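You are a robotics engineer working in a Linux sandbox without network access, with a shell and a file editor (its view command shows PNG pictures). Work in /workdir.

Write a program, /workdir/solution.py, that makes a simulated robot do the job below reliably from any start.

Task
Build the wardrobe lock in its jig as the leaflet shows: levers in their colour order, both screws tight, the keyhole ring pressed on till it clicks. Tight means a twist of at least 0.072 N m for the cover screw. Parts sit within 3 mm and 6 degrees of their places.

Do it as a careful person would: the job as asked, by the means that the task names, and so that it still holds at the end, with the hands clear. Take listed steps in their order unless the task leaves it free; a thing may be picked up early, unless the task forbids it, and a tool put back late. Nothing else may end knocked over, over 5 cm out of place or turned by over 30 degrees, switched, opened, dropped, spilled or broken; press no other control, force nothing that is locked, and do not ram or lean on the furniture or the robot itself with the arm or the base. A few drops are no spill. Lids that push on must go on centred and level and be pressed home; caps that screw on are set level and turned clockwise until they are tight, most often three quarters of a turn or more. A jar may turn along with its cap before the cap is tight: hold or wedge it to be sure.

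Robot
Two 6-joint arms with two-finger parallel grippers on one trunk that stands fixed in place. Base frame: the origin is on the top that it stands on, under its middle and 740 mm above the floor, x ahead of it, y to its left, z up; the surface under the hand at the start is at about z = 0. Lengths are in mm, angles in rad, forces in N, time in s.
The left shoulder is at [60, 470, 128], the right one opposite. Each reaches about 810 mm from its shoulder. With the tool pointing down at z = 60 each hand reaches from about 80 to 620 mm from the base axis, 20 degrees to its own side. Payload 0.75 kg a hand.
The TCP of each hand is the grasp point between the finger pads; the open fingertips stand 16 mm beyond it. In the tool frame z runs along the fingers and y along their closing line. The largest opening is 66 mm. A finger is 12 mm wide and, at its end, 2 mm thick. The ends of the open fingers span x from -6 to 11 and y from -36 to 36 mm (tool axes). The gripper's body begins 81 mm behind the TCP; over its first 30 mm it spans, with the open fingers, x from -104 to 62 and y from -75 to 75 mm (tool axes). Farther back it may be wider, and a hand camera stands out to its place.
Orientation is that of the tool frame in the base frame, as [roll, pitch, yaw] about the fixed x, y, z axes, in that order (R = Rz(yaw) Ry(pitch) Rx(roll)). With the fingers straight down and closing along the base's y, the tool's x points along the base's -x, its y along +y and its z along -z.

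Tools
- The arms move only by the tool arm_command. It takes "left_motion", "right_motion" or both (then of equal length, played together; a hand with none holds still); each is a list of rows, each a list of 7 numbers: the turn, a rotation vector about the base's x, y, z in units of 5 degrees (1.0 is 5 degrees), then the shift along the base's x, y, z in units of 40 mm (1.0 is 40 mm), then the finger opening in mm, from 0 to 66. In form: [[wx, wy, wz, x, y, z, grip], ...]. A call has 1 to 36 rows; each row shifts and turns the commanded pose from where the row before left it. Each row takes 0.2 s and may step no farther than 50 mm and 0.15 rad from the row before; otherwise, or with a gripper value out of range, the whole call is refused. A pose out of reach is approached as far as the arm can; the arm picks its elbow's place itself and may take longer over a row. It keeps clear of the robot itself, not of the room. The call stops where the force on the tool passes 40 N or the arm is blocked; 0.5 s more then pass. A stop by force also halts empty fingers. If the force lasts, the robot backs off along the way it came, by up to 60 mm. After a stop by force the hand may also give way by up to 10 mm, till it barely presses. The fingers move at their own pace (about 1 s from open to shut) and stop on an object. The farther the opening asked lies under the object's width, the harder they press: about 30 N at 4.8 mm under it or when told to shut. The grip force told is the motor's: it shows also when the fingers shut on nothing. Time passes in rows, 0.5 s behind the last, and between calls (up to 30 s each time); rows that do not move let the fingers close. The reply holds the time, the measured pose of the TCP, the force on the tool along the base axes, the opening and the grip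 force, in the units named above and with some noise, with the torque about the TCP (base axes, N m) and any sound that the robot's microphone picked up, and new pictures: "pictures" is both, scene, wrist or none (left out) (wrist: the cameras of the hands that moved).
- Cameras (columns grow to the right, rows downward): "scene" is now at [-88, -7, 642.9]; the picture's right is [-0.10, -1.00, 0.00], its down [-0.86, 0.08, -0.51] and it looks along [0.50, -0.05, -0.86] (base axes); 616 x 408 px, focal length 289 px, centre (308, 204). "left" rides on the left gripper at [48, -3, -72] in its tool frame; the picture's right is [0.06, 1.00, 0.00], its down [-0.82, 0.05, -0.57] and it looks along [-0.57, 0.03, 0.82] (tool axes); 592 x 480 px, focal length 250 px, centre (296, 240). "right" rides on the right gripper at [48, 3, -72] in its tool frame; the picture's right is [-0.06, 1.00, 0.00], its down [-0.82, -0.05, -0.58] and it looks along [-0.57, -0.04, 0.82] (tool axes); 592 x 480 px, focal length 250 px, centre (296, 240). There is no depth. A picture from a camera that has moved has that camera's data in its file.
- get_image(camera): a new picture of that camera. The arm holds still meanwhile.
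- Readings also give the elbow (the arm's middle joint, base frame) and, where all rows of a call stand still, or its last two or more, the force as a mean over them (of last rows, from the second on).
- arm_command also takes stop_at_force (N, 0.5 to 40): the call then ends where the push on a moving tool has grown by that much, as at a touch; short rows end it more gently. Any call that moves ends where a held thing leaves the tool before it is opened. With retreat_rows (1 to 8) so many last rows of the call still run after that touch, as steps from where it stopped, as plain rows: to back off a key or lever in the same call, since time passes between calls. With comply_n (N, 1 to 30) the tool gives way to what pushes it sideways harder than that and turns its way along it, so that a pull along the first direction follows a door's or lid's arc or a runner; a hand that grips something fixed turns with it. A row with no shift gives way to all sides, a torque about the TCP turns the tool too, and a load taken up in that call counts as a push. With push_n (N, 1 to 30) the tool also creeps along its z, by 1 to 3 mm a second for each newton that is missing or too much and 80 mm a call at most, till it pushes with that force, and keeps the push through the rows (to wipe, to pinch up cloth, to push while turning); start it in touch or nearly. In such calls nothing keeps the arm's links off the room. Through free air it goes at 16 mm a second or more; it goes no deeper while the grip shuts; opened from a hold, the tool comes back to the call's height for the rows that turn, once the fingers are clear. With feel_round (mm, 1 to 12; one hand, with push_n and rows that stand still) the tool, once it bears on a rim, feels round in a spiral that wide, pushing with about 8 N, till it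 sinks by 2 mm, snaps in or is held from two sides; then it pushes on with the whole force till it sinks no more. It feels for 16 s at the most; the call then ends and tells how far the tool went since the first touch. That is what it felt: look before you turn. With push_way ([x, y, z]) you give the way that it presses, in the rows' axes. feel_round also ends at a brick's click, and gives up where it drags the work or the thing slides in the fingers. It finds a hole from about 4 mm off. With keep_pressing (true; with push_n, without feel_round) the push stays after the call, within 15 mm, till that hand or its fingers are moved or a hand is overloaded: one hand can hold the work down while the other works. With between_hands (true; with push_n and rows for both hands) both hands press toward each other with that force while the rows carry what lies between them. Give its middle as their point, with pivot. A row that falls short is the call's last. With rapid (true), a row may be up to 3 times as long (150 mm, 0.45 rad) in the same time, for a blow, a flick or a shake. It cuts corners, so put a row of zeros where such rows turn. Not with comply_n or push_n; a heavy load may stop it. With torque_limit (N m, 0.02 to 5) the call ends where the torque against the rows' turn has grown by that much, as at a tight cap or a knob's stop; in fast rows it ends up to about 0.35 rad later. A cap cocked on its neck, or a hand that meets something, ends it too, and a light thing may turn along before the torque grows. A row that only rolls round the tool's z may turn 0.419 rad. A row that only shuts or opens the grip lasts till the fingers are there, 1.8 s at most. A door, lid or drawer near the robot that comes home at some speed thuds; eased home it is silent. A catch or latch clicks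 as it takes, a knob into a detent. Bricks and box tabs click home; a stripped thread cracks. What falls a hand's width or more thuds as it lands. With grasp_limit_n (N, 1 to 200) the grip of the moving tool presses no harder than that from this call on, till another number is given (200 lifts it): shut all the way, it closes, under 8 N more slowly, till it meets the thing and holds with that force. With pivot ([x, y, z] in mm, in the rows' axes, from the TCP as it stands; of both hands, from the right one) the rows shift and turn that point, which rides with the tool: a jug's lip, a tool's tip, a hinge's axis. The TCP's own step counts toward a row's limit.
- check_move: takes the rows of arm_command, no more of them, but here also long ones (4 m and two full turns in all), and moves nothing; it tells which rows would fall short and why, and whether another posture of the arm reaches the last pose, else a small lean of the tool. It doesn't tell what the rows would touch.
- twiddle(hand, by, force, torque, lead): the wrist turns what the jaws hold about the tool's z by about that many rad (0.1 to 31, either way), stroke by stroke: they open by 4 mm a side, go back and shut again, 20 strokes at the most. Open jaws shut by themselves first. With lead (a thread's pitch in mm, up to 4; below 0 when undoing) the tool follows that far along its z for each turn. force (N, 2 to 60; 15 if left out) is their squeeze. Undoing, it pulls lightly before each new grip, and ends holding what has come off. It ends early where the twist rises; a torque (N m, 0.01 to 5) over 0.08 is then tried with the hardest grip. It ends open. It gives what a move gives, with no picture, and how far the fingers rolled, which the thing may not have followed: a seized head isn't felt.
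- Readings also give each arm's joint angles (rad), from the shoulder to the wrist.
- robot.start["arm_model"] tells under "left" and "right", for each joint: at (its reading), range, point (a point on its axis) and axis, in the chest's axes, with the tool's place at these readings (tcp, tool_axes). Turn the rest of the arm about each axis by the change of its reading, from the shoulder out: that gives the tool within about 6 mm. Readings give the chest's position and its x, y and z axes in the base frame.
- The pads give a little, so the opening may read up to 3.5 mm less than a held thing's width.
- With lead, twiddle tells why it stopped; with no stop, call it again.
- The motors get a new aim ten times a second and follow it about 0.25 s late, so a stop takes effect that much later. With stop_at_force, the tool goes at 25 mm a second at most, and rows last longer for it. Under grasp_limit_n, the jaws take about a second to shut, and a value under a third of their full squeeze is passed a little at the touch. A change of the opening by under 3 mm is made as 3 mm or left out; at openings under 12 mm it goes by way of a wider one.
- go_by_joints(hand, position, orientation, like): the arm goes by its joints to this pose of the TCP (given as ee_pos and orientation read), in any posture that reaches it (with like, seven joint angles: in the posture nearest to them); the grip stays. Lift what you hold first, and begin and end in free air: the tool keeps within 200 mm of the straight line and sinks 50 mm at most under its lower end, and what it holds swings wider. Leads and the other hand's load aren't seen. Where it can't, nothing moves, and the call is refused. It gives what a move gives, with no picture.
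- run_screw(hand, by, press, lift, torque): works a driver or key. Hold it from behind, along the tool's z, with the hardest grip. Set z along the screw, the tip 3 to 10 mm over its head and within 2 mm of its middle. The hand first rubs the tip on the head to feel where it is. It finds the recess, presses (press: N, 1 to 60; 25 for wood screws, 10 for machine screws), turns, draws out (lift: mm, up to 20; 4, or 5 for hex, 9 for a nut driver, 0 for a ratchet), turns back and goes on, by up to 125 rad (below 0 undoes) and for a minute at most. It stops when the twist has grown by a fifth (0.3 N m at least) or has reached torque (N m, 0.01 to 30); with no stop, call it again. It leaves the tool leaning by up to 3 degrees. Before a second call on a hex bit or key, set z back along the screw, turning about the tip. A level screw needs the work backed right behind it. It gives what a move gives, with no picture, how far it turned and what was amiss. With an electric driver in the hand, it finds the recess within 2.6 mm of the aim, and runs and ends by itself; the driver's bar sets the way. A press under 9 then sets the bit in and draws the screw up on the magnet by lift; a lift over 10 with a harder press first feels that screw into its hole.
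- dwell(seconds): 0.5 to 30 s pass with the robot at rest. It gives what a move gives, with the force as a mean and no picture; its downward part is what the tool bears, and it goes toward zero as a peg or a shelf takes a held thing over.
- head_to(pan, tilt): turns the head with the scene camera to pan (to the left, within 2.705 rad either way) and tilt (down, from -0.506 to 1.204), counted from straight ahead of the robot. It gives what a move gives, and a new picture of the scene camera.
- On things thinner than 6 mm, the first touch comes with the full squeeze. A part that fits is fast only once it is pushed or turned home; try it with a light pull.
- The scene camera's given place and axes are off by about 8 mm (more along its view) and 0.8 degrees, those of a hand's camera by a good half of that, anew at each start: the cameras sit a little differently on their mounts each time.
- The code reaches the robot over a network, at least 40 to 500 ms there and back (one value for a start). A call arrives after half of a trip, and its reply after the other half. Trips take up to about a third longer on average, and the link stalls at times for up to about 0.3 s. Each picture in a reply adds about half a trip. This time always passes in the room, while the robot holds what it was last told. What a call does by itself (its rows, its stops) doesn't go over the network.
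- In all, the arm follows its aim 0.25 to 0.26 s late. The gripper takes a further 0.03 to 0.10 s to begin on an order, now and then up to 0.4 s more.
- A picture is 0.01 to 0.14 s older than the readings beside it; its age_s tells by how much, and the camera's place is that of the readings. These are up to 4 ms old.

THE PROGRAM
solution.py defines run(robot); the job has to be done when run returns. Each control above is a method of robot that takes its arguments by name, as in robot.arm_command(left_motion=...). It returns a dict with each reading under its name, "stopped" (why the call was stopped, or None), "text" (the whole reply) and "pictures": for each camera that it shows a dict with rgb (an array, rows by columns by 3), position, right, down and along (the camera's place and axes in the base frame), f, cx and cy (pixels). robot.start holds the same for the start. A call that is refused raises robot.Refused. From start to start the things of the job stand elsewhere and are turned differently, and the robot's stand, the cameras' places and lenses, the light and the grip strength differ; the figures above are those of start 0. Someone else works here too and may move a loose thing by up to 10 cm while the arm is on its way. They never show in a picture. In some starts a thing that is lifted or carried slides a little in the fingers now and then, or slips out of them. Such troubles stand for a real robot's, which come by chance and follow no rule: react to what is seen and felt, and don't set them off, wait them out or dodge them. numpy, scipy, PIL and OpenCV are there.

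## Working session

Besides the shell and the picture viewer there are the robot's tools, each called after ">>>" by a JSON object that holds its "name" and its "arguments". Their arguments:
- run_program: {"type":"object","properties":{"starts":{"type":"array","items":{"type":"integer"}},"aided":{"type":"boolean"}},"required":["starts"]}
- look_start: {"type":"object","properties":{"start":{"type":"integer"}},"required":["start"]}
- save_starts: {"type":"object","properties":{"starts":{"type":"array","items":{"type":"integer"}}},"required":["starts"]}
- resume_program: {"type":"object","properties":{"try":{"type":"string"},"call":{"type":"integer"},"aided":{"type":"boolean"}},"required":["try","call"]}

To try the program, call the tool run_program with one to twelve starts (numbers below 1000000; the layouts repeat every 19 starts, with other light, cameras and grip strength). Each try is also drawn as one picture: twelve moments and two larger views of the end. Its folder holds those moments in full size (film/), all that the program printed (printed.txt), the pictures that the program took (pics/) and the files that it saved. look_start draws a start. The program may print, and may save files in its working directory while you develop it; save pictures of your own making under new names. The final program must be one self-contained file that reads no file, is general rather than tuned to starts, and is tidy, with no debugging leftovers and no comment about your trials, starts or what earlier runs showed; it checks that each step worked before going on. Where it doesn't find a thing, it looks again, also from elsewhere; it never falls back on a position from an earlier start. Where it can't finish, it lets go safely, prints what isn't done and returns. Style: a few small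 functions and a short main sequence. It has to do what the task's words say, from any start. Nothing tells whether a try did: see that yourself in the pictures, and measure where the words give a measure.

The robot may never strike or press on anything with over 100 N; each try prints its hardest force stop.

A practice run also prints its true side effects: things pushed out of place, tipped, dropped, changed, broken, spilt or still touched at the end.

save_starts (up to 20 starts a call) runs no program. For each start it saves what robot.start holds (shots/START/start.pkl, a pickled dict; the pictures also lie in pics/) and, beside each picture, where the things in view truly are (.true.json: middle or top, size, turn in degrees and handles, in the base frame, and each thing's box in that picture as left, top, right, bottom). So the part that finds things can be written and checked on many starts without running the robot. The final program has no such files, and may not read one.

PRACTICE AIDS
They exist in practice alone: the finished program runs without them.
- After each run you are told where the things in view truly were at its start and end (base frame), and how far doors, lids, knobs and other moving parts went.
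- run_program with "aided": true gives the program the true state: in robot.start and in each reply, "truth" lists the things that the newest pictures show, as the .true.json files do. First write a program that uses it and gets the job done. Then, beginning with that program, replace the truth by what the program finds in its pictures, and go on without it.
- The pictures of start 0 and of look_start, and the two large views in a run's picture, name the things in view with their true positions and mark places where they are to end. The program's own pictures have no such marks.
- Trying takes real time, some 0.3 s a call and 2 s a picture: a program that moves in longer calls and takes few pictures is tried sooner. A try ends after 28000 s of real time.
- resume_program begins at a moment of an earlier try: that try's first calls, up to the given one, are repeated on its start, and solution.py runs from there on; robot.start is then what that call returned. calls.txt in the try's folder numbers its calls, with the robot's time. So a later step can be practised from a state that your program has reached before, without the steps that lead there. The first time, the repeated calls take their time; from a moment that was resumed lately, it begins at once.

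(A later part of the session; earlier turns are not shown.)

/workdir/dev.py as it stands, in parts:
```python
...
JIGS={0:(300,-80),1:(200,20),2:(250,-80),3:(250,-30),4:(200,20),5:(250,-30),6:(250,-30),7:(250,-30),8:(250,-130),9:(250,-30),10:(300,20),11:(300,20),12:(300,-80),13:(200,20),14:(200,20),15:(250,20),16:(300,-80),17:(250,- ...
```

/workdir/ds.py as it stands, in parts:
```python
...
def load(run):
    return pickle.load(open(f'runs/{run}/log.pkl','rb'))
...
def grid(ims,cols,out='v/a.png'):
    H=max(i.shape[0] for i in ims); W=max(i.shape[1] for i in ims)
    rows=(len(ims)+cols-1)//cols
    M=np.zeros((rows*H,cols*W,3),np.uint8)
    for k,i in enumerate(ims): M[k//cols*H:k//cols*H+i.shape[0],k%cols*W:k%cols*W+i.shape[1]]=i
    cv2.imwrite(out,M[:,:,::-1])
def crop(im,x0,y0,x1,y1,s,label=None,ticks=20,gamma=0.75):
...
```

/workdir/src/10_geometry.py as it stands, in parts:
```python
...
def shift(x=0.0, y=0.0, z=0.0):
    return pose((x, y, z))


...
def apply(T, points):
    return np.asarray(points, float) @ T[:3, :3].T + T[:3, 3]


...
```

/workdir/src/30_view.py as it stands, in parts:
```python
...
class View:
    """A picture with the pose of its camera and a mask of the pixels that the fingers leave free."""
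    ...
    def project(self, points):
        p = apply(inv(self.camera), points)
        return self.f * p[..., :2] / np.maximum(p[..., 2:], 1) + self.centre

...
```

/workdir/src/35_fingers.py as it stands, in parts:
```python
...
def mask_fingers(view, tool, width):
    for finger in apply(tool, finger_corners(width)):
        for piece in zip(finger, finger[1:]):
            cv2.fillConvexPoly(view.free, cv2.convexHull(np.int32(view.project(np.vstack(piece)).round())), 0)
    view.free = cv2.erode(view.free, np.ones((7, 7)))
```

>>> {"name": "run_program", "arguments": {"starts": [0,1,2,3,4,6,8,10,12,13,14,15], "aided": true}}

```text
start 0: the program ran to its end; ended at 270 s after 84 calls; force stops 0; side effects: none; picture: runs/013_start0/film.png
truly, at the start (base frame, mm): lock case middle [212.0, -105.0, 21.0], turned 3.0 degrees; lock bolt middle [363.0, -289.0, 31.0], turned -90.0 degrees; key barrel middle [120.0, -156.0, 14.0], turned 167.0 degrees; red lock lever middle [401.0, 208.0, 23.0], turned -90.0 degrees; white lock lever middle [282.0, 108.0, 23.0], turned -90.0 degrees; blue lock lever middle [344.0, 191.0, 23.0], turned -81.0 degrees; purple lock lever middle [402.0, 108.0, 23.0], turned -90.0 degrees; green lock lever middle [284.0, 208.0, 23.0], turned -88.0 degrees; black lock lever middle [341.0, 108.0, 23.0], turned -90.0 degrees; lock cover middle [438.0, -290.0, 23.0], turned -90.0 degrees; cover screw middle [509.0, -290.0, 4.0], turned -59.0 degrees; cover screw middle [488.0, -180.0, 4.0], turned 63.0 degrees; keyhole ring middle [478.0, -73.0, 4.0], turned -143.0 degrees; lock leaflet middle [629.0, -46.0, 133.0], turned -91.0 degrees; cross screwdriver middle [287.0, -436.0, 15.0], turned -20.0 degrees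; new spring middle [293.0, 460.0, 20.0], turned -90.0 degrees
truly, at the end (base frame, mm): lock case middle [212.0, -105.0, 21.0], turned 3.0 degrees; lock bolt middle [363.0, -289.0, 31.0], turned -90.0 degrees; guide sleeve middle [93.0, -38.0, 9.0], turned -107.0 degrees; key barrel middle [120.0, -156.0, 14.0], turned 167.0 degrees; red lock lever middle [401.0, 208.0, 23.0], turned -90.0 degrees; white lock lever middle [282.0, 108.0, 23.0], turned -90.0 degrees; blue lock lever middle [344.0, 191.0, 23.0], turned -81.0 degrees; purple lock lever middle [402.0, 108.0, 23.0], turned -90.0 degrees; green lock lever middle [284.0, 208.0, 23.0], turned -88.0 degrees; black lock lever middle [341.0, 108.0, 23.0], turned -90.0 degrees; lock cover middle [438.0, -290.0, 23.0], turned -90.0 degrees; cover screw middle [488.0, -180.0, 4.0], turned 63.0 degrees; keyhole ring middle [478.0, -73.0, 4.0], turned -143.0 degrees; new spring middle [293.0, 460.0, 20.0], turned -90.0 degrees; cross screwdriver middle [287.0, -436.0, 15.0], turned -20.0 degrees; bridge plate middle [333.0, 640.0, 92.0], turned -90.0 degrees
jig [302.39 -78.16  11.41] -89.85141062894652 [array([-14.25,  -3.45,   0.54,  41.22,   5.16,  13.19]), array([ 19.89,   6.99, -12.22, -56.16,  17.84, -46.66])] looks 12
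cpu 15 looks 33 calls 84

start 1: the program ran to its end; ended at 258 s after 86 calls; force stops 0; side effects: none; picture: runs/013_start1/film.png
truly, at the start (base frame, mm): lock case middle [137.0, -235.0, 26.0], turned -4.0 degrees; lock bolt middle [263.0, -189.0, 31.0], turned -90.0 degrees; guide sleeve middle [116.0, 164.0, 9.0], turned 125.0 degrees; key barrel middle [327.0, -77.0, 23.0], turned -110.0 degrees; red lock lever middle [301.0, 308.0, 23.0], turned -90.0 degrees; white lock lever middle [182.0, 208.0, 23.0], turned -90.0 degrees; blue lock lever middle [244.0, 303.0, 23.0], turned -89.0 degrees; purple lock lever middle [302.0, 208.0, 23.0], turned -90.0 degrees; green lock lever middle [183.0, 303.0, 23.0], turned -88.0 degrees; black lock lever middle [241.0, 208.0, 23.0], turned -90.0 degrees; lock cover middle [339.0, -196.0, 23.0], turned -88.0 degrees; cover screw middle [166.0, -89.0, 4.0], turned -128.0 degrees; keyhole ring middle [93.0, 29.0, 4.0], turned 165.0 degrees; lock leaflet middle [512.0, 2.0, 133.0], turned -84.0 degrees; cross screwdriver middle [195.0, -336.0, 15.0], turned 6.0 degrees; new spring middle [193.0, 560.0, 20.0], turned -90.0 degrees
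truly, at the end (base frame, mm): lock case middle [137.0, -235.0, 26.0], turned -4.0 degrees; lock bolt middle [263.0, -189.0, 31.0], turned -90.0 degrees; guide sleeve middle [116.0, 164.0, 9.0], turned 125.0 degrees; key barrel middle [327.0, -77.0, 23.0], turned -110.0 degrees; red lock lever middle [301.0, 308.0, 23.0], turned -90.0 degrees; white lock lever middle [182.0, 208.0, 23.0], turned -90.0 degrees; blue lock lever middle [244.0, 303.0, 23.0], turned -89.0 degrees; purple lock lever middle [302.0, 208.0, 23.0], turned -90.0 degrees; green lock lever middle [183.0, 303.0, 23.0], turned -88.0 degrees; black lock lever middle [241.0, 208.0, 23.0], turned -90.0 degrees; lock cover middle [339.0, -196.0, 23.0], turned -88.0 degrees; cover screw middle [82.0, 93.0, 4.0], turned 81.0 degrees; keyhole ring middle [93.0, 29.0, 4.0], turned 165.0 degrees; cross screwdriver middle [195.0, -336.0, 15.0], turned 6.0 degrees; new spring middle [193.0, 560.0, 20.0], turned -90.0 degrees; handle leaflet middle [531.0, 740.0, 133.0], turned -90.0 degrees
jig [201.2   18.24  10.6 ] -90.55400595151261 [array([-23.2 ,  -5.66,  10.67,  16.13,  37.62, -57.59]), array([-16.19,  -4.43,  16.5 ,  46.75,  -9.01,   8.12])] looks 12
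cpu 15 looks 34 calls 86

start 2: the program ran to its end; ended at 261 s after 85 calls; force stops 0; side effects: none; picture: runs/013_start2/film.png
truly, at the start (base frame, mm): lock case middle [377.0, -123.0, 24.0], turned -18.0 degrees; lock bolt middle [313.0, -289.0, 31.0], turned -90.0 degrees; guide sleeve middle [332.0, -30.0, 9.0], turned -103.0 degrees; key barrel middle [455.0, -251.0, 14.0], turned 97.0 degrees; red lock lever middle [351.0, 208.0, 23.0], turned -90.0 degrees; white lock lever middle [236.0, 107.0, 23.0], turned -89.0 degrees; blue lock lever middle [293.0, 205.0, 23.0], turned -98.0 degrees; purple lock lever middle [350.0, 111.0, 23.0], turned -86.0 degrees; green lock lever middle [242.0, 214.0, 21.0], turned -90.0 degrees; black lock lever middle [297.0, 124.0, 23.0], turned -92.0 degrees; lock cover middle [388.0, -290.0, 23.0], turned -90.0 degrees; cover screw middle [316.0, 4.0, 4.0], turned 28.0 degrees; keyhole ring middle [422.0, 192.0, 4.0], turned 14.0 degrees; lock leaflet middle [584.0, -68.0, 133.0], turned -90.0 degrees; new spring middle [243.0, 460.0, 20.0], turned -90.0 degrees; cross screwdriver middle [322.0, -453.0, 15.0], turned 20.0 degrees
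truly, at the end (base frame, mm): lock case middle [377.0, -123.0, 24.0], turned -18.0 degrees; lock bolt middle [313.0, -289.0, 31.0], turned -90.0 degrees; guide sleeve middle [332.0, -30.0, 9.0], turned -103.0 degrees; key barrel middle [455.0, -251.0, 14.0], turned 97.0 degrees; red lock lever middle [351.0, 208.0, 23.0], turned -90.0 degrees; white lock lever middle [236.0, 107.0, 23.0], turned -89.0 degrees; blue lock lever middle [293.0, 205.0, 23.0], turned -98.0 degrees; purple lock lever middle [350.0, 111.0, 23.0], turned -86.0 degrees; green lock lever middle [242.0, 214.0, 21.0], turned -90.0 degrees; black lock lever middle [297.0, 124.0, 23.0], turned -92.0 degrees; lock cover middle [388.0, -290.0, 23.0], turned -90.0 degrees; cover screw middle [440.0, -299.0, 4.0], turned 118.0 degrees; cover screw middle [316.0, 4.0, 4.0], turned 28.0 degrees; keyhole ring middle [422.0, 192.0, 4.0], turned 14.0 degrees; cross screwdriver middle [322.0, -453.0, 15.0], turned 20.0 degrees; new spring middle [243.0, 460.0, 20.0], turned -90.0 degrees
jig [249.85 -78.15  11.07] -89.34611673794791 [array([ -4.45,  -3.83,   7.99,  25.92,  -2.56, -20.71]), array([ -2.2 ,   5.31,  -3.48, -14.91,  38.32,  41.78])] looks 12
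cpu 14 looks 34 calls 85

start 3: the program ran to its end; ended at 303 s after 91 calls; force stops 0; side effects: none; picture: runs/013_start3/film.png
truly, at the start (base frame, mm): lock case middle [214.0, -266.0, 27.0], turned 90.0 degrees; lock bolt middle [313.0, -239.0, 31.0], turned -90.0 degrees; guide sleeve middle [155.0, 87.0, 9.0], turned 66.0 degrees; key barrel middle [328.0, 73.0, 14.0], turned 80.0 degrees; red lock lever middle [352.0, 250.0, 23.0], turned -90.0 degrees; white lock lever middle [233.0, 178.0, 23.0], turned -93.0 degrees; blue lock lever middle [293.0, 250.0, 23.0], turned -89.0 degrees; purple lock lever middle [352.0, 158.0, 23.0], turned -90.0 degrees; green lock lever middle [230.0, 258.0, 23.0], turned -90.0 degrees; black lock lever middle [295.0, 169.0, 23.0], turned -89.0 degrees; lock cover middle [388.0, -247.0, 23.0], turned -90.0 degrees; cover screw middle [462.0, -295.0, 4.0], turned -47.0 degrees; keyhole ring middle [442.0, -14.0, 4.0], turned 49.0 degrees; lock leaflet middle [582.0, -30.0, 133.0], turned -90.0 degrees; cross screwdriver middle [378.0, -397.0, 15.0], turned 26.0 degrees; new spring middle [243.0, 510.0, 20.0], turned -90.0 degrees
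truly, at the end (base frame, mm): lock case middle [214.0, -266.0, 27.0], turned 90.0 degrees; lock bolt middle [313.0, -239.0, 31.0], turned -90.0 degrees; guide sleeve middle [155.0, 87.0, 9.0], turned 66.0 degrees; key barrel middle [328.0, 73.0, 14.0], turned 80.0 degrees; red lock lever middle [352.0, 250.0, 23.0], turned -90.0 degrees; white lock lever middle [233.0, 178.0, 23.0], turned -93.0 degrees; blue lock lever middle [293.0, 250.0, 23.0], turned -89.0 degrees; purple lock lever middle [352.0, 158.0, 23.0], turned -90.0 degrees; green lock lever middle [230.0, 258.0, 23.0], turned -90.0 degrees; black lock lever middle [295.0, 169.0, 23.0], turned -89.0 degrees; lock cover middle [388.0, -247.0, 23.0], turned -90.0 degrees; keyhole ring middle [442.0, -14.0, 4.0], turned 49.0 degrees; cross screwdriver middle [378.0, -397.0, 15.0], turned 26.0 degrees; new spring middle [243.0, 510.0, 20.0], turned -90.0 degrees; latch tongue middle [293.0, 690.0, 87.0], turned -90.0 degrees; bridge plate middle [283.0, 690.0, 92.0], turned -90.0 degrees
jig [253.16 -30.13  10.43] -89.99844877875663 [array([ 10.34,   4.53,   2.65, -29.3 ,  -9.55, -51.21]), array([  2.44,  -4.78,  14.87,  -6.86, -22.78,  31.74])] looks 12
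cpu 14 looks 34 calls 91

start 4: the program ran to its end; ended at 300 s after 91 calls; force stops 0; side effects: none; picture: runs/013_start4/film.png
truly, at the start (base frame, mm): lock case middle [90.0, -142.0, 21.0], turned 14.0 degrees; lock bolt middle [227.0, -188.0, 21.0], turned -83.0 degrees; guide sleeve middle [73.0, 222.0, 9.0], turned 141.0 degrees; key barrel middle [276.0, -42.0, 14.0], turned 150.0 degrees; red lock lever middle [301.0, 308.0, 23.0], turned -90.0 degrees; white lock lever middle [182.0, 208.0, 23.0], turned -90.0 degrees; blue lock lever middle [240.0, 308.0, 23.0], turned -90.0 degrees; purple lock lever middle [301.0, 223.0, 23.0], turned -92.0 degrees; green lock lever middle [182.0, 302.0, 23.0], turned -86.0 degrees; black lock lever middle [241.0, 208.0, 23.0], turned -90.0 degrees; lock cover middle [338.0, -190.0, 23.0], turned -90.0 degrees; cover screw middle [360.0, 75.0, 4.0], turned -166.0 degrees; cover screw middle [282.0, 120.0, 4.0], turned -22.0 degrees; keyhole ring middle [280.0, 11.0, 4.0], turned -79.0 degrees; lock leaflet middle [503.0, 42.0, 133.0], turned -86.0 degrees; cross screwdriver middle [336.0, -294.0, 15.0], turned 3.0 degrees
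truly, at the end (base frame, mm): lock case middle [90.0, -142.0, 21.0], turned 14.0 degrees; lock bolt middle [227.0, -188.0, 21.0], turned -83.0 degrees; guide sleeve middle [73.0, 222.0, 9.0], turned 141.0 degrees; key barrel middle [276.0, -42.0, 14.0], turned 150.0 degrees; red lock lever middle [301.0, 308.0, 23.0], turned -90.0 degrees; white lock lever middle [182.0, 208.0, 23.0], turned -90.0 degrees; blue lock lever middle [240.0, 308.0, 23.0], turned -90.0 degrees; purple lock lever middle [301.0, 223.0, 23.0], turned -92.0 degrees; green lock lever middle [182.0, 302.0, 23.0], turned -86.0 degrees; black lock lever middle [241.0, 208.0, 23.0], turned -90.0 degrees; lock cover middle [338.0, -190.0, 23.0], turned -90.0 degrees; cover screw middle [360.0, 75.0, 4.0], turned -166.0 degrees; cover screw middle [282.0, 120.0, 4.0], turned -22.0 degrees; keyhole ring middle [280.0, 11.0, 4.0], turned -79.0 degrees; cross screwdriver middle [336.0, -294.0, 15.0], turned 3.0 degrees; new spring middle [193.0, 560.0, 20.0], turned -90.0 degrees
jig [204.88  20.39  11.01] -90.371221126052 [array([  0.81,   1.22,   1.14,  -0.35, -12.31,  17.03]), array([ 17.6 ,  -2.39,   8.42, -39.81, -28.87,  90.19])] looks 12
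cpu 14 looks 35 calls 91

start 6: the program ran to its end; ended at 293 s after 93 calls; force stops 0; side effects: none; picture: runs/013_start6/film.png
truly, at the start (base frame, mm): lock case middle [151.0, -151.0, 21.0], turned -10.0 degrees; lock bolt middle [254.0, -242.0, 21.0], turned -99.0 degrees; guide sleeve middle [459.0, -218.0, 9.0], turned 37.0 degrees; red lock lever middle [352.0, 242.0, 23.0], turned -95.0 degrees; white lock lever middle [232.0, 158.0, 23.0], turned -90.0 degrees; blue lock lever middle [297.0, 260.0, 23.0], turned -92.0 degrees; purple lock lever middle [351.0, 161.0, 23.0], turned -85.0 degrees; green lock lever middle [230.0, 258.0, 23.0], turned -90.0 degrees; black lock lever middle [293.0, 158.0, 23.0], turned -98.0 degrees; lock cover middle [380.0, -239.0, 23.0], turned -88.0 degrees; cover screw middle [442.0, -184.0, 4.0], turned -173.0 degrees; keyhole ring middle [332.0, 28.0, 4.0], turned 105.0 degrees; cross screwdriver middle [233.0, -387.0, 15.0], turned -8.0 degrees; lock leaflet middle [582.0, -30.0, 133.0], turned -90.0 degrees; new spring middle [243.0, 510.0, 20.0], turned -90.0 degrees
truly, at the end (base frame, mm): lock case middle [151.0, -151.0, 21.0], turned -10.0 degrees; lock bolt middle [254.0, -242.0, 21.0], turned -99.0 degrees; guide sleeve middle [459.0, -218.0, 9.0], turned 37.0 degrees; key barrel middle [424.0, -36.0, 14.0], turned 48.0 degrees; red lock lever middle [352.0, 242.0, 23.0], turned -95.0 degrees; white lock lever middle [232.0, 158.0, 23.0], turned -90.0 degrees; blue lock lever middle [297.0, 260.0, 23.0], turned -92.0 degrees; purple lock lever middle [351.0, 161.0, 23.0], turned -85.0 degrees; green lock lever middle [230.0, 258.0, 23.0], turned -90.0 degrees; black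 lock lever middle [293.0, 158.0, 23.0], turned -98.0 degrees; lock cover middle [380.0, -239.0, 23.0], turned -88.0 degrees; cover screw middle [186.0, 53.0, 4.0], turned 59.0 degrees; cover screw middle [442.0, -184.0, 4.0], turned -173.0 degrees; keyhole ring middle [332.0, 28.0, 4.0], turned 105.0 degrees; new spring middle [243.0, 510.0, 20.0], turned -90.0 degrees; cross screwdriver middle [233.0, -387.0, 15.0], turned -8.0 degrees
jig [249.98 -30.95  10.57] -90.38216065221638 [array([-33.72,   4.8 ,  -2.32,  48.22,  59.46, -16.9 ]), array([  9.24,   1.52,   1.97, -10.22,  -4.74, -54.7 ])] looks 12
cpu 15 looks 35 calls 93

start 8: the program ran to its end; ended at 257 s after 82 calls; force stops 0; side effects: none; picture: runs/013_start8/film.png
truly, at the start (base frame, mm): lock case middle [231.0, -304.0, 27.0], turned 132.0 degrees; lock bolt middle [313.0, -339.0, 31.0], turned -90.0 degrees; guide sleeve middle [451.0, 3.0, 9.0], turned 73.0 degrees; key barrel middle [445.0, -145.0, 14.0], turned 151.0 degrees; red lock lever middle [351.0, 158.0, 23.0], turned -90.0 degrees; white lock lever middle [231.0, 62.0, 23.0], turned -97.0 degrees; blue lock lever middle [294.0, 149.0, 23.0], turned -87.0 degrees; purple lock lever middle [324.0, 53.0, 13.0], turned -82.0 degrees; green lock lever middle [230.0, 158.0, 23.0], turned -90.0 degrees; black lock lever middle [291.0, 58.0, 23.0], turned -90.0 degrees; lock cover middle [390.0, -346.0, 23.0], turned -90.0 degrees; keyhole ring middle [445.0, 61.0, 4.0], turned 109.0 degrees; cross screwdriver middle [312.0, -512.0, 15.0], turned 32.0 degrees; lock leaflet middle [582.0, -130.0, 133.0], turned -90.0 degrees; new spring middle [243.0, 410.0, 20.0], turned -90.0 degrees
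truly, at the end (base frame, mm): lock case middle [231.0, -304.0, 27.0], turned 132.0 degrees; lock bolt middle [313.0, -339.0, 31.0], turned -90.0 degrees; guide sleeve middle [451.0, 3.0, 9.0], turned 73.0 degrees; key barrel middle [445.0, -145.0, 14.0], turned 151.0 degrees; red lock lever middle [351.0, 158.0, 23.0], turned -90.0 degrees; white lock lever middle [231.0, 62.0, 23.0], turned -97.0 degrees; blue lock lever middle [294.0, 149.0, 23.0], turned -87.0 degrees; purple lock lever middle [324.0, 53.0, 13.0], turned -82.0 degrees; green lock lever middle [230.0, 158.0, 23.0], turned -90.0 degrees; black lock lever middle [291.0, 58.0, 23.0], turned -90.0 degrees; lock cover middle [390.0, -346.0, 23.0], turned -90.0 degrees; cover screw middle [194.0, -160.0, 4.0], turned 45.0 degrees; cover screw middle [134.0, -145.0, 4.0], turned 19.0 degrees; keyhole ring middle [445.0, 61.0, 4.0], turned 109.0 degrees; bridge plate middle [283.0, 590.0, 92.0], turned -90.0 degrees; latch tongue middle [293.0, 590.0, 87.0], turned -90.0 degrees
jig [ 261.16 -128.03   11.37] -89.07191282569816 [array([ 14.76,   0.62,   1.34, -13.68, -59.42, -45.01]), array([-15.75,   1.09,  -4.32,   8.  ,   3.33, -72.8 ])] looks 12
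cpu 15 looks 34 calls 82

start 10: the program ran to its end; ended at 254 s after 84 calls; force stops 0; side effects: none; picture: runs/013_start10/film.png
truly, at the start (base frame, mm): lock case middle [198.0, 108.0, 15.0], turned 48.0 degrees; lock bolt middle [363.0, -189.0, 31.0], turned -90.0 degrees; key barrel middle [478.0, 18.0, 14.0], turned 48.0 degrees; red lock lever middle [403.0, 315.0, 23.0], turned -96.0 degrees; white lock lever middle [282.0, 208.0, 23.0], turned -90.0 degrees; blue lock lever middle [350.0, 311.0, 23.0], turned -90.0 degrees; purple lock lever middle [402.0, 208.0, 23.0], turned -90.0 degrees; green lock lever middle [279.0, 298.0, 23.0], turned -91.0 degrees; black lock lever middle [342.0, 217.0, 23.0], turned -88.0 degrees; lock cover middle [438.0, -190.0, 23.0], turned -90.0 degrees; cover screw middle [230.0, 237.0, 4.0], turned -126.0 degrees; cover screw middle [368.0, 106.0, 4.0], turned -79.0 degrees; keyhole ring middle [178.0, 7.0, 4.0], turned -106.0 degrees; lock leaflet middle [632.0, 20.0, 133.0], turned -90.0 degrees; new spring middle [293.0, 560.0, 20.0], turned -90.0 degrees; cross screwdriver middle [468.0, -328.0, 15.0], turned -6.0 degrees
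truly, at the end (base frame, mm): lock case middle [198.0, 108.0, 15.0], turned 48.0 degrees; lock bolt middle [363.0, -189.0, 31.0], turned -90.0 degrees; guide sleeve middle [486.0, 108.0, 9.0], turned 58.0 degrees; key barrel middle [478.0, 18.0, 14.0], turned 48.0 degrees; red lock lever middle [403.0, 315.0, 23.0], turned -96.0 degrees; white lock lever middle [282.0, 208.0, 23.0], turned -90.0 degrees; blue lock lever middle [350.0, 311.0, 23.0], turned -90.0 degrees; purple lock lever middle [402.0, 208.0, 23.0], turned -90.0 degrees; green lock lever middle [279.0, 298.0, 23.0], turned -91.0 degrees; black lock lever middle [342.0, 217.0, 23.0], turned -88.0 degrees; lock cover middle [438.0, -190.0, 23.0], turned -90.0 degrees; cover screw middle [368.0, 106.0, 4.0], turned -79.0 degrees; keyhole ring middle [178.0, 7.0, 4.0], turned -106.0 degrees; cross screwdriver middle [468.0, -328.0, 15.0], turned -6.0 degrees; new spring middle [293.0, 560.0, 20.0], turned -90.0 degrees; handle leaflet middle [631.0, 740.0, 133.0], turned -90.0 degrees
jig [302.71  17.45  10.58] -90.3564979697057 [array([ -6.99,   0.19,   8.62, -13.75,  12.06,  46.09]), array([  7.16,   2.89,  -2.33,   9.4 , -20.39, -39.18])] looks 12
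cpu 15 looks 34 calls 84

start 12: the program ran to its end; ended at 251 s after 83 calls; force stops 0; side effects: none; picture: runs/013_start12/film.png
truly, at the start (base frame, mm): lock case middle [204.0, -311.0, 22.0], turned -33.0 degrees; lock bolt middle [348.0, -293.0, 21.0], turned -89.0 degrees; guide sleeve middle [470.0, -81.0, 9.0], turned 158.0 degrees; key barrel middle [120.0, -159.0, 14.0], turned -51.0 degrees; red lock lever middle [401.0, 208.0, 23.0], turned -90.0 degrees; white lock lever middle [282.0, 108.0, 23.0], turned -90.0 degrees; blue lock lever middle [338.0, 207.0, 23.0], turned -92.0 degrees; purple lock lever middle [402.0, 108.0, 23.0], turned -90.0 degrees; green lock lever middle [285.0, 200.0, 23.0], turned -87.0 degrees; black lock lever middle [327.0, 115.0, 19.0], turned -97.0 degrees; lock cover middle [438.0, -290.0, 23.0], turned -90.0 degrees; cover screw middle [490.0, -9.0, 4.0], turned -21.0 degrees; cover screw middle [488.0, -199.0, 4.0], turned -118.0 degrees; keyhole ring middle [502.0, 47.0, 4.0], turned 98.0 degrees; cross screwdriver middle [303.0, -406.0, 15.0], turned 2.0 degrees; lock leaflet middle [632.0, -80.0, 133.0], turned -90.0 degrees
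truly, at the end (base frame, mm): lock case middle [204.0, -311.0, 22.0], turned -33.0 degrees; lock bolt middle [348.0, -293.0, 21.0], turned -89.0 degrees; guide sleeve middle [470.0, -81.0, 9.0], turned 158.0 degrees; key barrel middle [120.0, -159.0, 14.0], turned -51.0 degrees; red lock lever middle [401.0, 208.0, 23.0], turned -90.0 degrees; white lock lever middle [282.0, 108.0, 23.0], turned -90.0 degrees; blue lock lever middle [338.0, 207.0, 23.0], turned -92.0 degrees; purple lock lever middle [402.0, 108.0, 23.0], turned -90.0 degrees; green lock lever middle [285.0, 200.0, 23.0], turned -87.0 degrees; black lock lever middle [327.0, 115.0, 19.0], turned -97.0 degrees; lock cover middle [438.0, -290.0, 23.0], turned -90.0 degrees; cover screw middle [490.0, -9.0, 4.0], turned -21.0 degrees; cover screw middle [488.0, -199.0, 4.0], turned -118.0 degrees; keyhole ring middle [502.0, 47.0, 4.0], turned 98.0 degrees; new spring middle [293.0, 460.0, 20.0], turned -90.0 degrees; cross screwdriver middle [303.0, -406.0, 15.0], turned 2.0 degrees
jig [300.48 -82.21  10.8 ] -90.53717570814707 [array([ -5.65,   1.66,   2.86,  -8.24,  22.52, -44.66]), array([ 22.03,   1.07,   3.17, -24.87, -36.61,  68.48])] looks 12
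cpu 15 looks 34 calls 83

start 13: the program ran to its end; ended at 293 s after 89 calls; force stops 0; side effects: none; picture: runs/013_start13/film.png
truly, at the start (base frame, mm): lock case middle [163.0, -192.0, 27.0], turned -123.0 degrees; lock bolt middle [263.0, -189.0, 31.0], turned -90.0 degrees; key barrel middle [10.0, 212.0, 14.0], turned -55.0 degrees; red lock lever middle [302.0, 295.0, 23.0], turned -95.0 degrees; white lock lever middle [181.0, 208.0, 23.0], turned -86.0 degrees; blue lock lever middle [244.0, 311.0, 23.0], turned -98.0 degrees; purple lock lever middle [302.0, 208.0, 23.0], turned -90.0 degrees; green lock lever middle [180.0, 308.0, 23.0], turned -90.0 degrees; black lock lever middle [241.0, 208.0, 23.0], turned -90.0 degrees; lock cover middle [342.0, -187.0, 23.0], turned -87.0 degrees; cover screw middle [267.0, 72.0, 4.0], turned 6.0 degrees; keyhole ring middle [286.0, 38.0, 4.0], turned 91.0 degrees; new spring middle [193.0, 560.0, 20.0], turned -90.0 degrees; cross screwdriver middle [177.0, -329.0, 15.0], turned -14.0 degrees; handle leaflet middle [532.0, 740.0, 133.0], turned -90.0 degrees
truly, at the end (base frame, mm): lock case middle [163.0, -192.0, 27.0], turned -123.0 degrees; lock bolt middle [263.0, -189.0, 31.0], turned -90.0 degrees; guide sleeve middle [-5.0, 120.0, 9.0], turned 156.0 degrees; key barrel middle [10.0, 212.0, 14.0], turned -55.0 degrees; red lock lever middle [302.0, 295.0, 23.0], turned -95.0 degrees; white lock lever middle [181.0, 208.0, 23.0], turned -86.0 degrees; blue lock lever middle [244.0, 311.0, 23.0], turned -98.0 degrees; purple lock lever middle [302.0, 208.0, 23.0], turned -90.0 degrees; green lock lever middle [180.0, 308.0, 23.0], turned -90.0 degrees; black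 lock lever middle [241.0, 208.0, 23.0], turned -90.0 degrees; lock cover middle [342.0, -187.0, 23.0], turned -87.0 degrees; cover screw middle [71.0, 6.0, 4.0], turned 57.0 degrees; keyhole ring middle [286.0, 38.0, 4.0], turned 91.0 degrees; new spring middle [193.0, 560.0, 20.0], turned -90.0 degrees; cross screwdriver middle [177.0, -329.0, 15.0], turned -14.0 degrees; latch tongue middle [243.0, 740.0, 87.0], turned -90.0 degrees
jig [215.23  21.1   10.61] -89.58796028344642 [array([ -0.92,  -1.28,   9.13,  21.81, -83.87,  33.22]), array([-51.58,  -0.23,   7.35,  73.56,  -6.95, -75.76])] looks 12
cpu 15 looks 34 calls 89

start 14: the program ran to its end; ended at 257 s after 85 calls; force stops 0; side effects: none; picture: runs/013_start14/film.png
truly, at the start (base frame, mm): lock case middle [173.0, -138.0, 27.0], turned 109.0 degrees; lock bolt middle [263.0, -189.0, 31.0], turned -90.0 degrees; guide sleeve middle [396.0, 240.0, 9.0], turned 67.0 degrees; key barrel middle [295.0, 143.0, 14.0], turned -6.0 degrees; red lock lever middle [301.0, 308.0, 23.0], turned -90.0 degrees; white lock lever middle [182.0, 208.0, 23.0], turned -90.0 degrees; blue lock lever middle [238.0, 302.0, 23.0], turned -91.0 degrees; purple lock lever middle [302.0, 226.0, 23.0], turned -94.0 degrees; green lock lever middle [182.0, 315.0, 23.0], turned -95.0 degrees; black lock lever middle [241.0, 208.0, 23.0], turned -90.0 degrees; lock cover middle [329.0, -195.0, 23.0], turned -95.0 degrees; cover screw middle [263.0, -32.0, 4.0], turned 69.0 degrees; keyhole ring middle [78.0, -15.0, 4.0], turned 39.0 degrees; lock leaflet middle [530.0, -16.0, 133.0], turned -88.0 degrees; cross screwdriver middle [157.0, -326.0, 15.0], turned -9.0 degrees; new spring middle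 [193.0, 560.0, 20.0], turned -90.0 degrees
truly, at the end (base frame, mm): lock case middle [173.0, -138.0, 27.0], turned 109.0 degrees; lock bolt middle [263.0, -189.0, 31.0], turned -90.0 degrees; guide sleeve middle [396.0, 240.0, 9.0], turned 67.0 degrees; key barrel middle [295.0, 143.0, 14.0], turned -6.0 degrees; red lock lever middle [301.0, 308.0, 23.0], turned -90.0 degrees; white lock lever middle [182.0, 208.0, 23.0], turned -90.0 degrees; blue lock lever middle [238.0, 302.0, 23.0], turned -91.0 degrees; purple lock lever middle [302.0, 226.0, 23.0], turned -94.0 degrees; green lock lever middle [182.0, 315.0, 23.0], turned -95.0 degrees; black lock lever middle [241.0, 208.0, 23.0], turned -90.0 degrees; lock cover middle [329.0, -195.0, 23.0], turned -95.0 degrees; cover screw middle [114.0, 127.0, 4.0], turned -109.0 degrees; cover screw middle [263.0, -32.0, 4.0], turned 69.0 degrees; keyhole ring middle [78.0, -15.0, 4.0], turned 39.0 degrees; new spring middle [193.0, 560.0, 20.0], turned -90.0 degrees; cross screwdriver middle [157.0, -326.0, 15.0], turned -9.0 degrees
jig [201.85  19.61  11.46] -90.42717505897231 [array([ -2.96,   1.59,   1.28,  -7.81,  16.64, -41.38]), array([ 28.91,   6.29,  -7.62, -40.65, -19.52, -22.17])] looks 12
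cpu 15 looks 33 calls 85

start 15: the program ran to its end; ended at 277 s after 91 calls; force stops 0; side effects: none; picture: runs/013_start15/film.png
truly, at the start (base frame, mm): lock case middle [389.0, -1.0, 24.0], turned -133.0 degrees; lock bolt middle [275.0, -194.0, 21.0], turned -86.0 degrees; guide sleeve middle [452.0, 325.0, 9.0], turned -7.0 degrees; key barrel middle [158.0, -8.0, 14.0], turned -51.0 degrees; red lock lever middle [350.0, 291.0, 23.0], turned -89.0 degrees; white lock lever middle [232.0, 208.0, 23.0], turned -90.0 degrees; blue lock lever middle [290.0, 308.0, 23.0], turned -90.0 degrees; purple lock lever middle [334.0, 209.0, 13.0], turned -88.0 degrees; green lock lever middle [236.0, 293.0, 23.0], turned -90.0 degrees; black lock lever middle [290.0, 227.0, 23.0], turned -87.0 degrees; lock cover middle [388.0, -192.0, 23.0], turned -96.0 degrees; cover screw middle [432.0, 150.0, 4.0], turned 0.0 degrees; keyhole ring middle [181.0, 79.0, 4.0], turned 70.0 degrees; lock leaflet middle [575.0, -27.0, 133.0], turned -88.0 degrees; new spring middle [243.0, 560.0, 20.0], turned -90.0 degrees; cross screwdriver middle [334.0, -354.0, 15.0], turned -5.0 degrees
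truly, at the end (base frame, mm): lock case middle [389.0, -1.0, 24.0], turned -133.0 degrees; lock bolt middle [275.0, -194.0, 21.0], turned -86.0 degrees; guide sleeve middle [452.0, 325.0, 9.0], turned -7.0 degrees; key barrel middle [158.0, -8.0, 14.0], turned -51.0 degrees; red lock lever middle [350.0, 291.0, 23.0], turned -89.0 degrees; white lock lever middle [232.0, 208.0, 23.0], turned -90.0 degrees; blue lock lever middle [290.0, 308.0, 23.0], turned -90.0 degrees; purple lock lever middle [334.0, 209.0, 13.0], turned -88.0 degrees; green lock lever middle [236.0, 293.0, 23.0], turned -90.0 degrees; black lock lever middle [290.0, 227.0, 23.0], turned -87.0 degrees; lock cover middle [388.0, -192.0, 23.0], turned -96.0 degrees; cover screw middle [79.0, 48.0, 4.0], turned 57.0 degrees; cover screw middle [432.0, 150.0, 4.0], turned 0.0 degrees; keyhole ring middle [181.0, 79.0, 4.0], turned 70.0 degrees; cross screwdriver middle [334.0, -354.0, 15.0], turned -5.0 degrees; new spring middle [243.0, 560.0, 20.0], turned -90.0 degrees
jig [256.22  19.94  11.58] -90.17640745113128 [array([ -2.51,  -1.74,   3.6 ,   3.23, -17.19, -17.62]), array([ 19.12,  -0.4 ,   0.82, -28.26, -36.32,  22.67])] looks 12
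cpu 14 looks 34 calls 91
```

```bash
cd /workdir && cat >> dev.py <<'E'
RUNS=sorted(glob.glob('/workdir/runs/01[23]_start*'))
def look_view(l):
    rgb=cv2.imdecode(l['jpg'],1)
    v=View(dict(rgb=rgb,f=l['f'],cx=296,cy=240,right=[1,0,0],down=[0,1,0],along=[0,0,1],position=[0,0,0]),l['camera'])
    mask_fingers(v,l['tool'],l['width']); v.tool=l['tool']; v.h=l['h']; return v
def LD(run): return pickle.load(open(run+'/log.pkl','rb'))
E
cat > t.py <<'E'
from dev import *
ims=[]
for key in ('barrel','sleeve','ring','screw'):
  for r in RUNS:
    L=LD(r)
    for n,i,c in L['near']:
        if key in n:
            v=look_view(L['looks'][i]); u=v.project(np.array(L['truth'][n]['centre'])).astype(int)
            u=u.clip(35,[555,440])
            ims.append(crop(v.rgb,u[0]-35,u[1]-35,u[0]+35,u[1]+35,2.3,r.split('start')[1],0))
grid(ims,11)
E
python t.py
```

```text
(no output)
```

View /workdir/v/a.png

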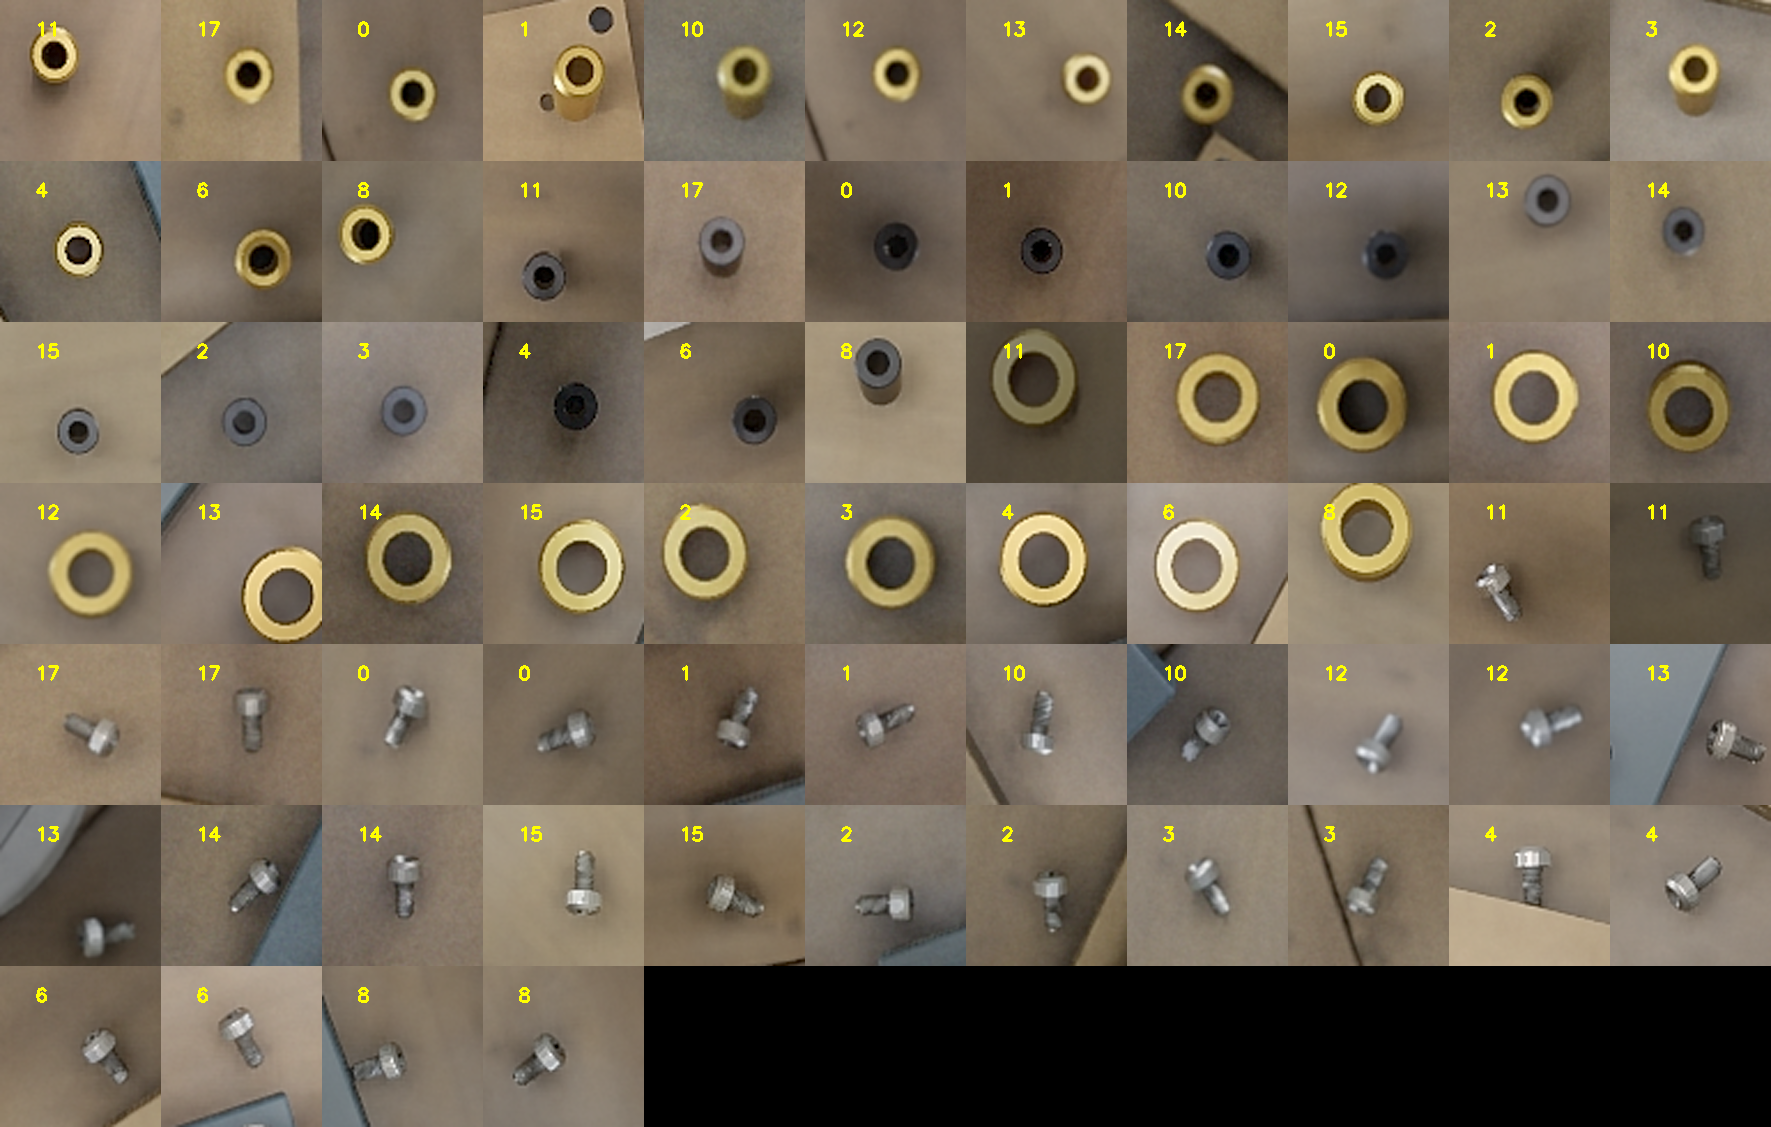

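```bash
cd /workdir && cat > t.py <<'E'
from dev import *
ims=[]
for key,runs in (('barrel',(1,3,11,4)),('sleeve',(8,11,15,1)),('ring',(8,10,4,0)),('screw',(4,13,15,1))):
  for k in runs:
    r=[x for x in RUNS if x.endswith('start%d'%k)][0]
    L=LD(r)
    for n,i,c in L['near']:
        if key in n:
            v=look_view(L['looks'][i]); T=shift(*(L['jig'][:2,3]-JIGS[k]),0)
            u=v.project(apply(T,L['truth'][n]['centre'])).astype(int)
            ims.append(crop(v.rgb,u[0]-26,u[1]-26,u[0]+26,u[1]+26,6,k,0))
grid(ims,5)
E
python t.py
```

```text
(no output)
```

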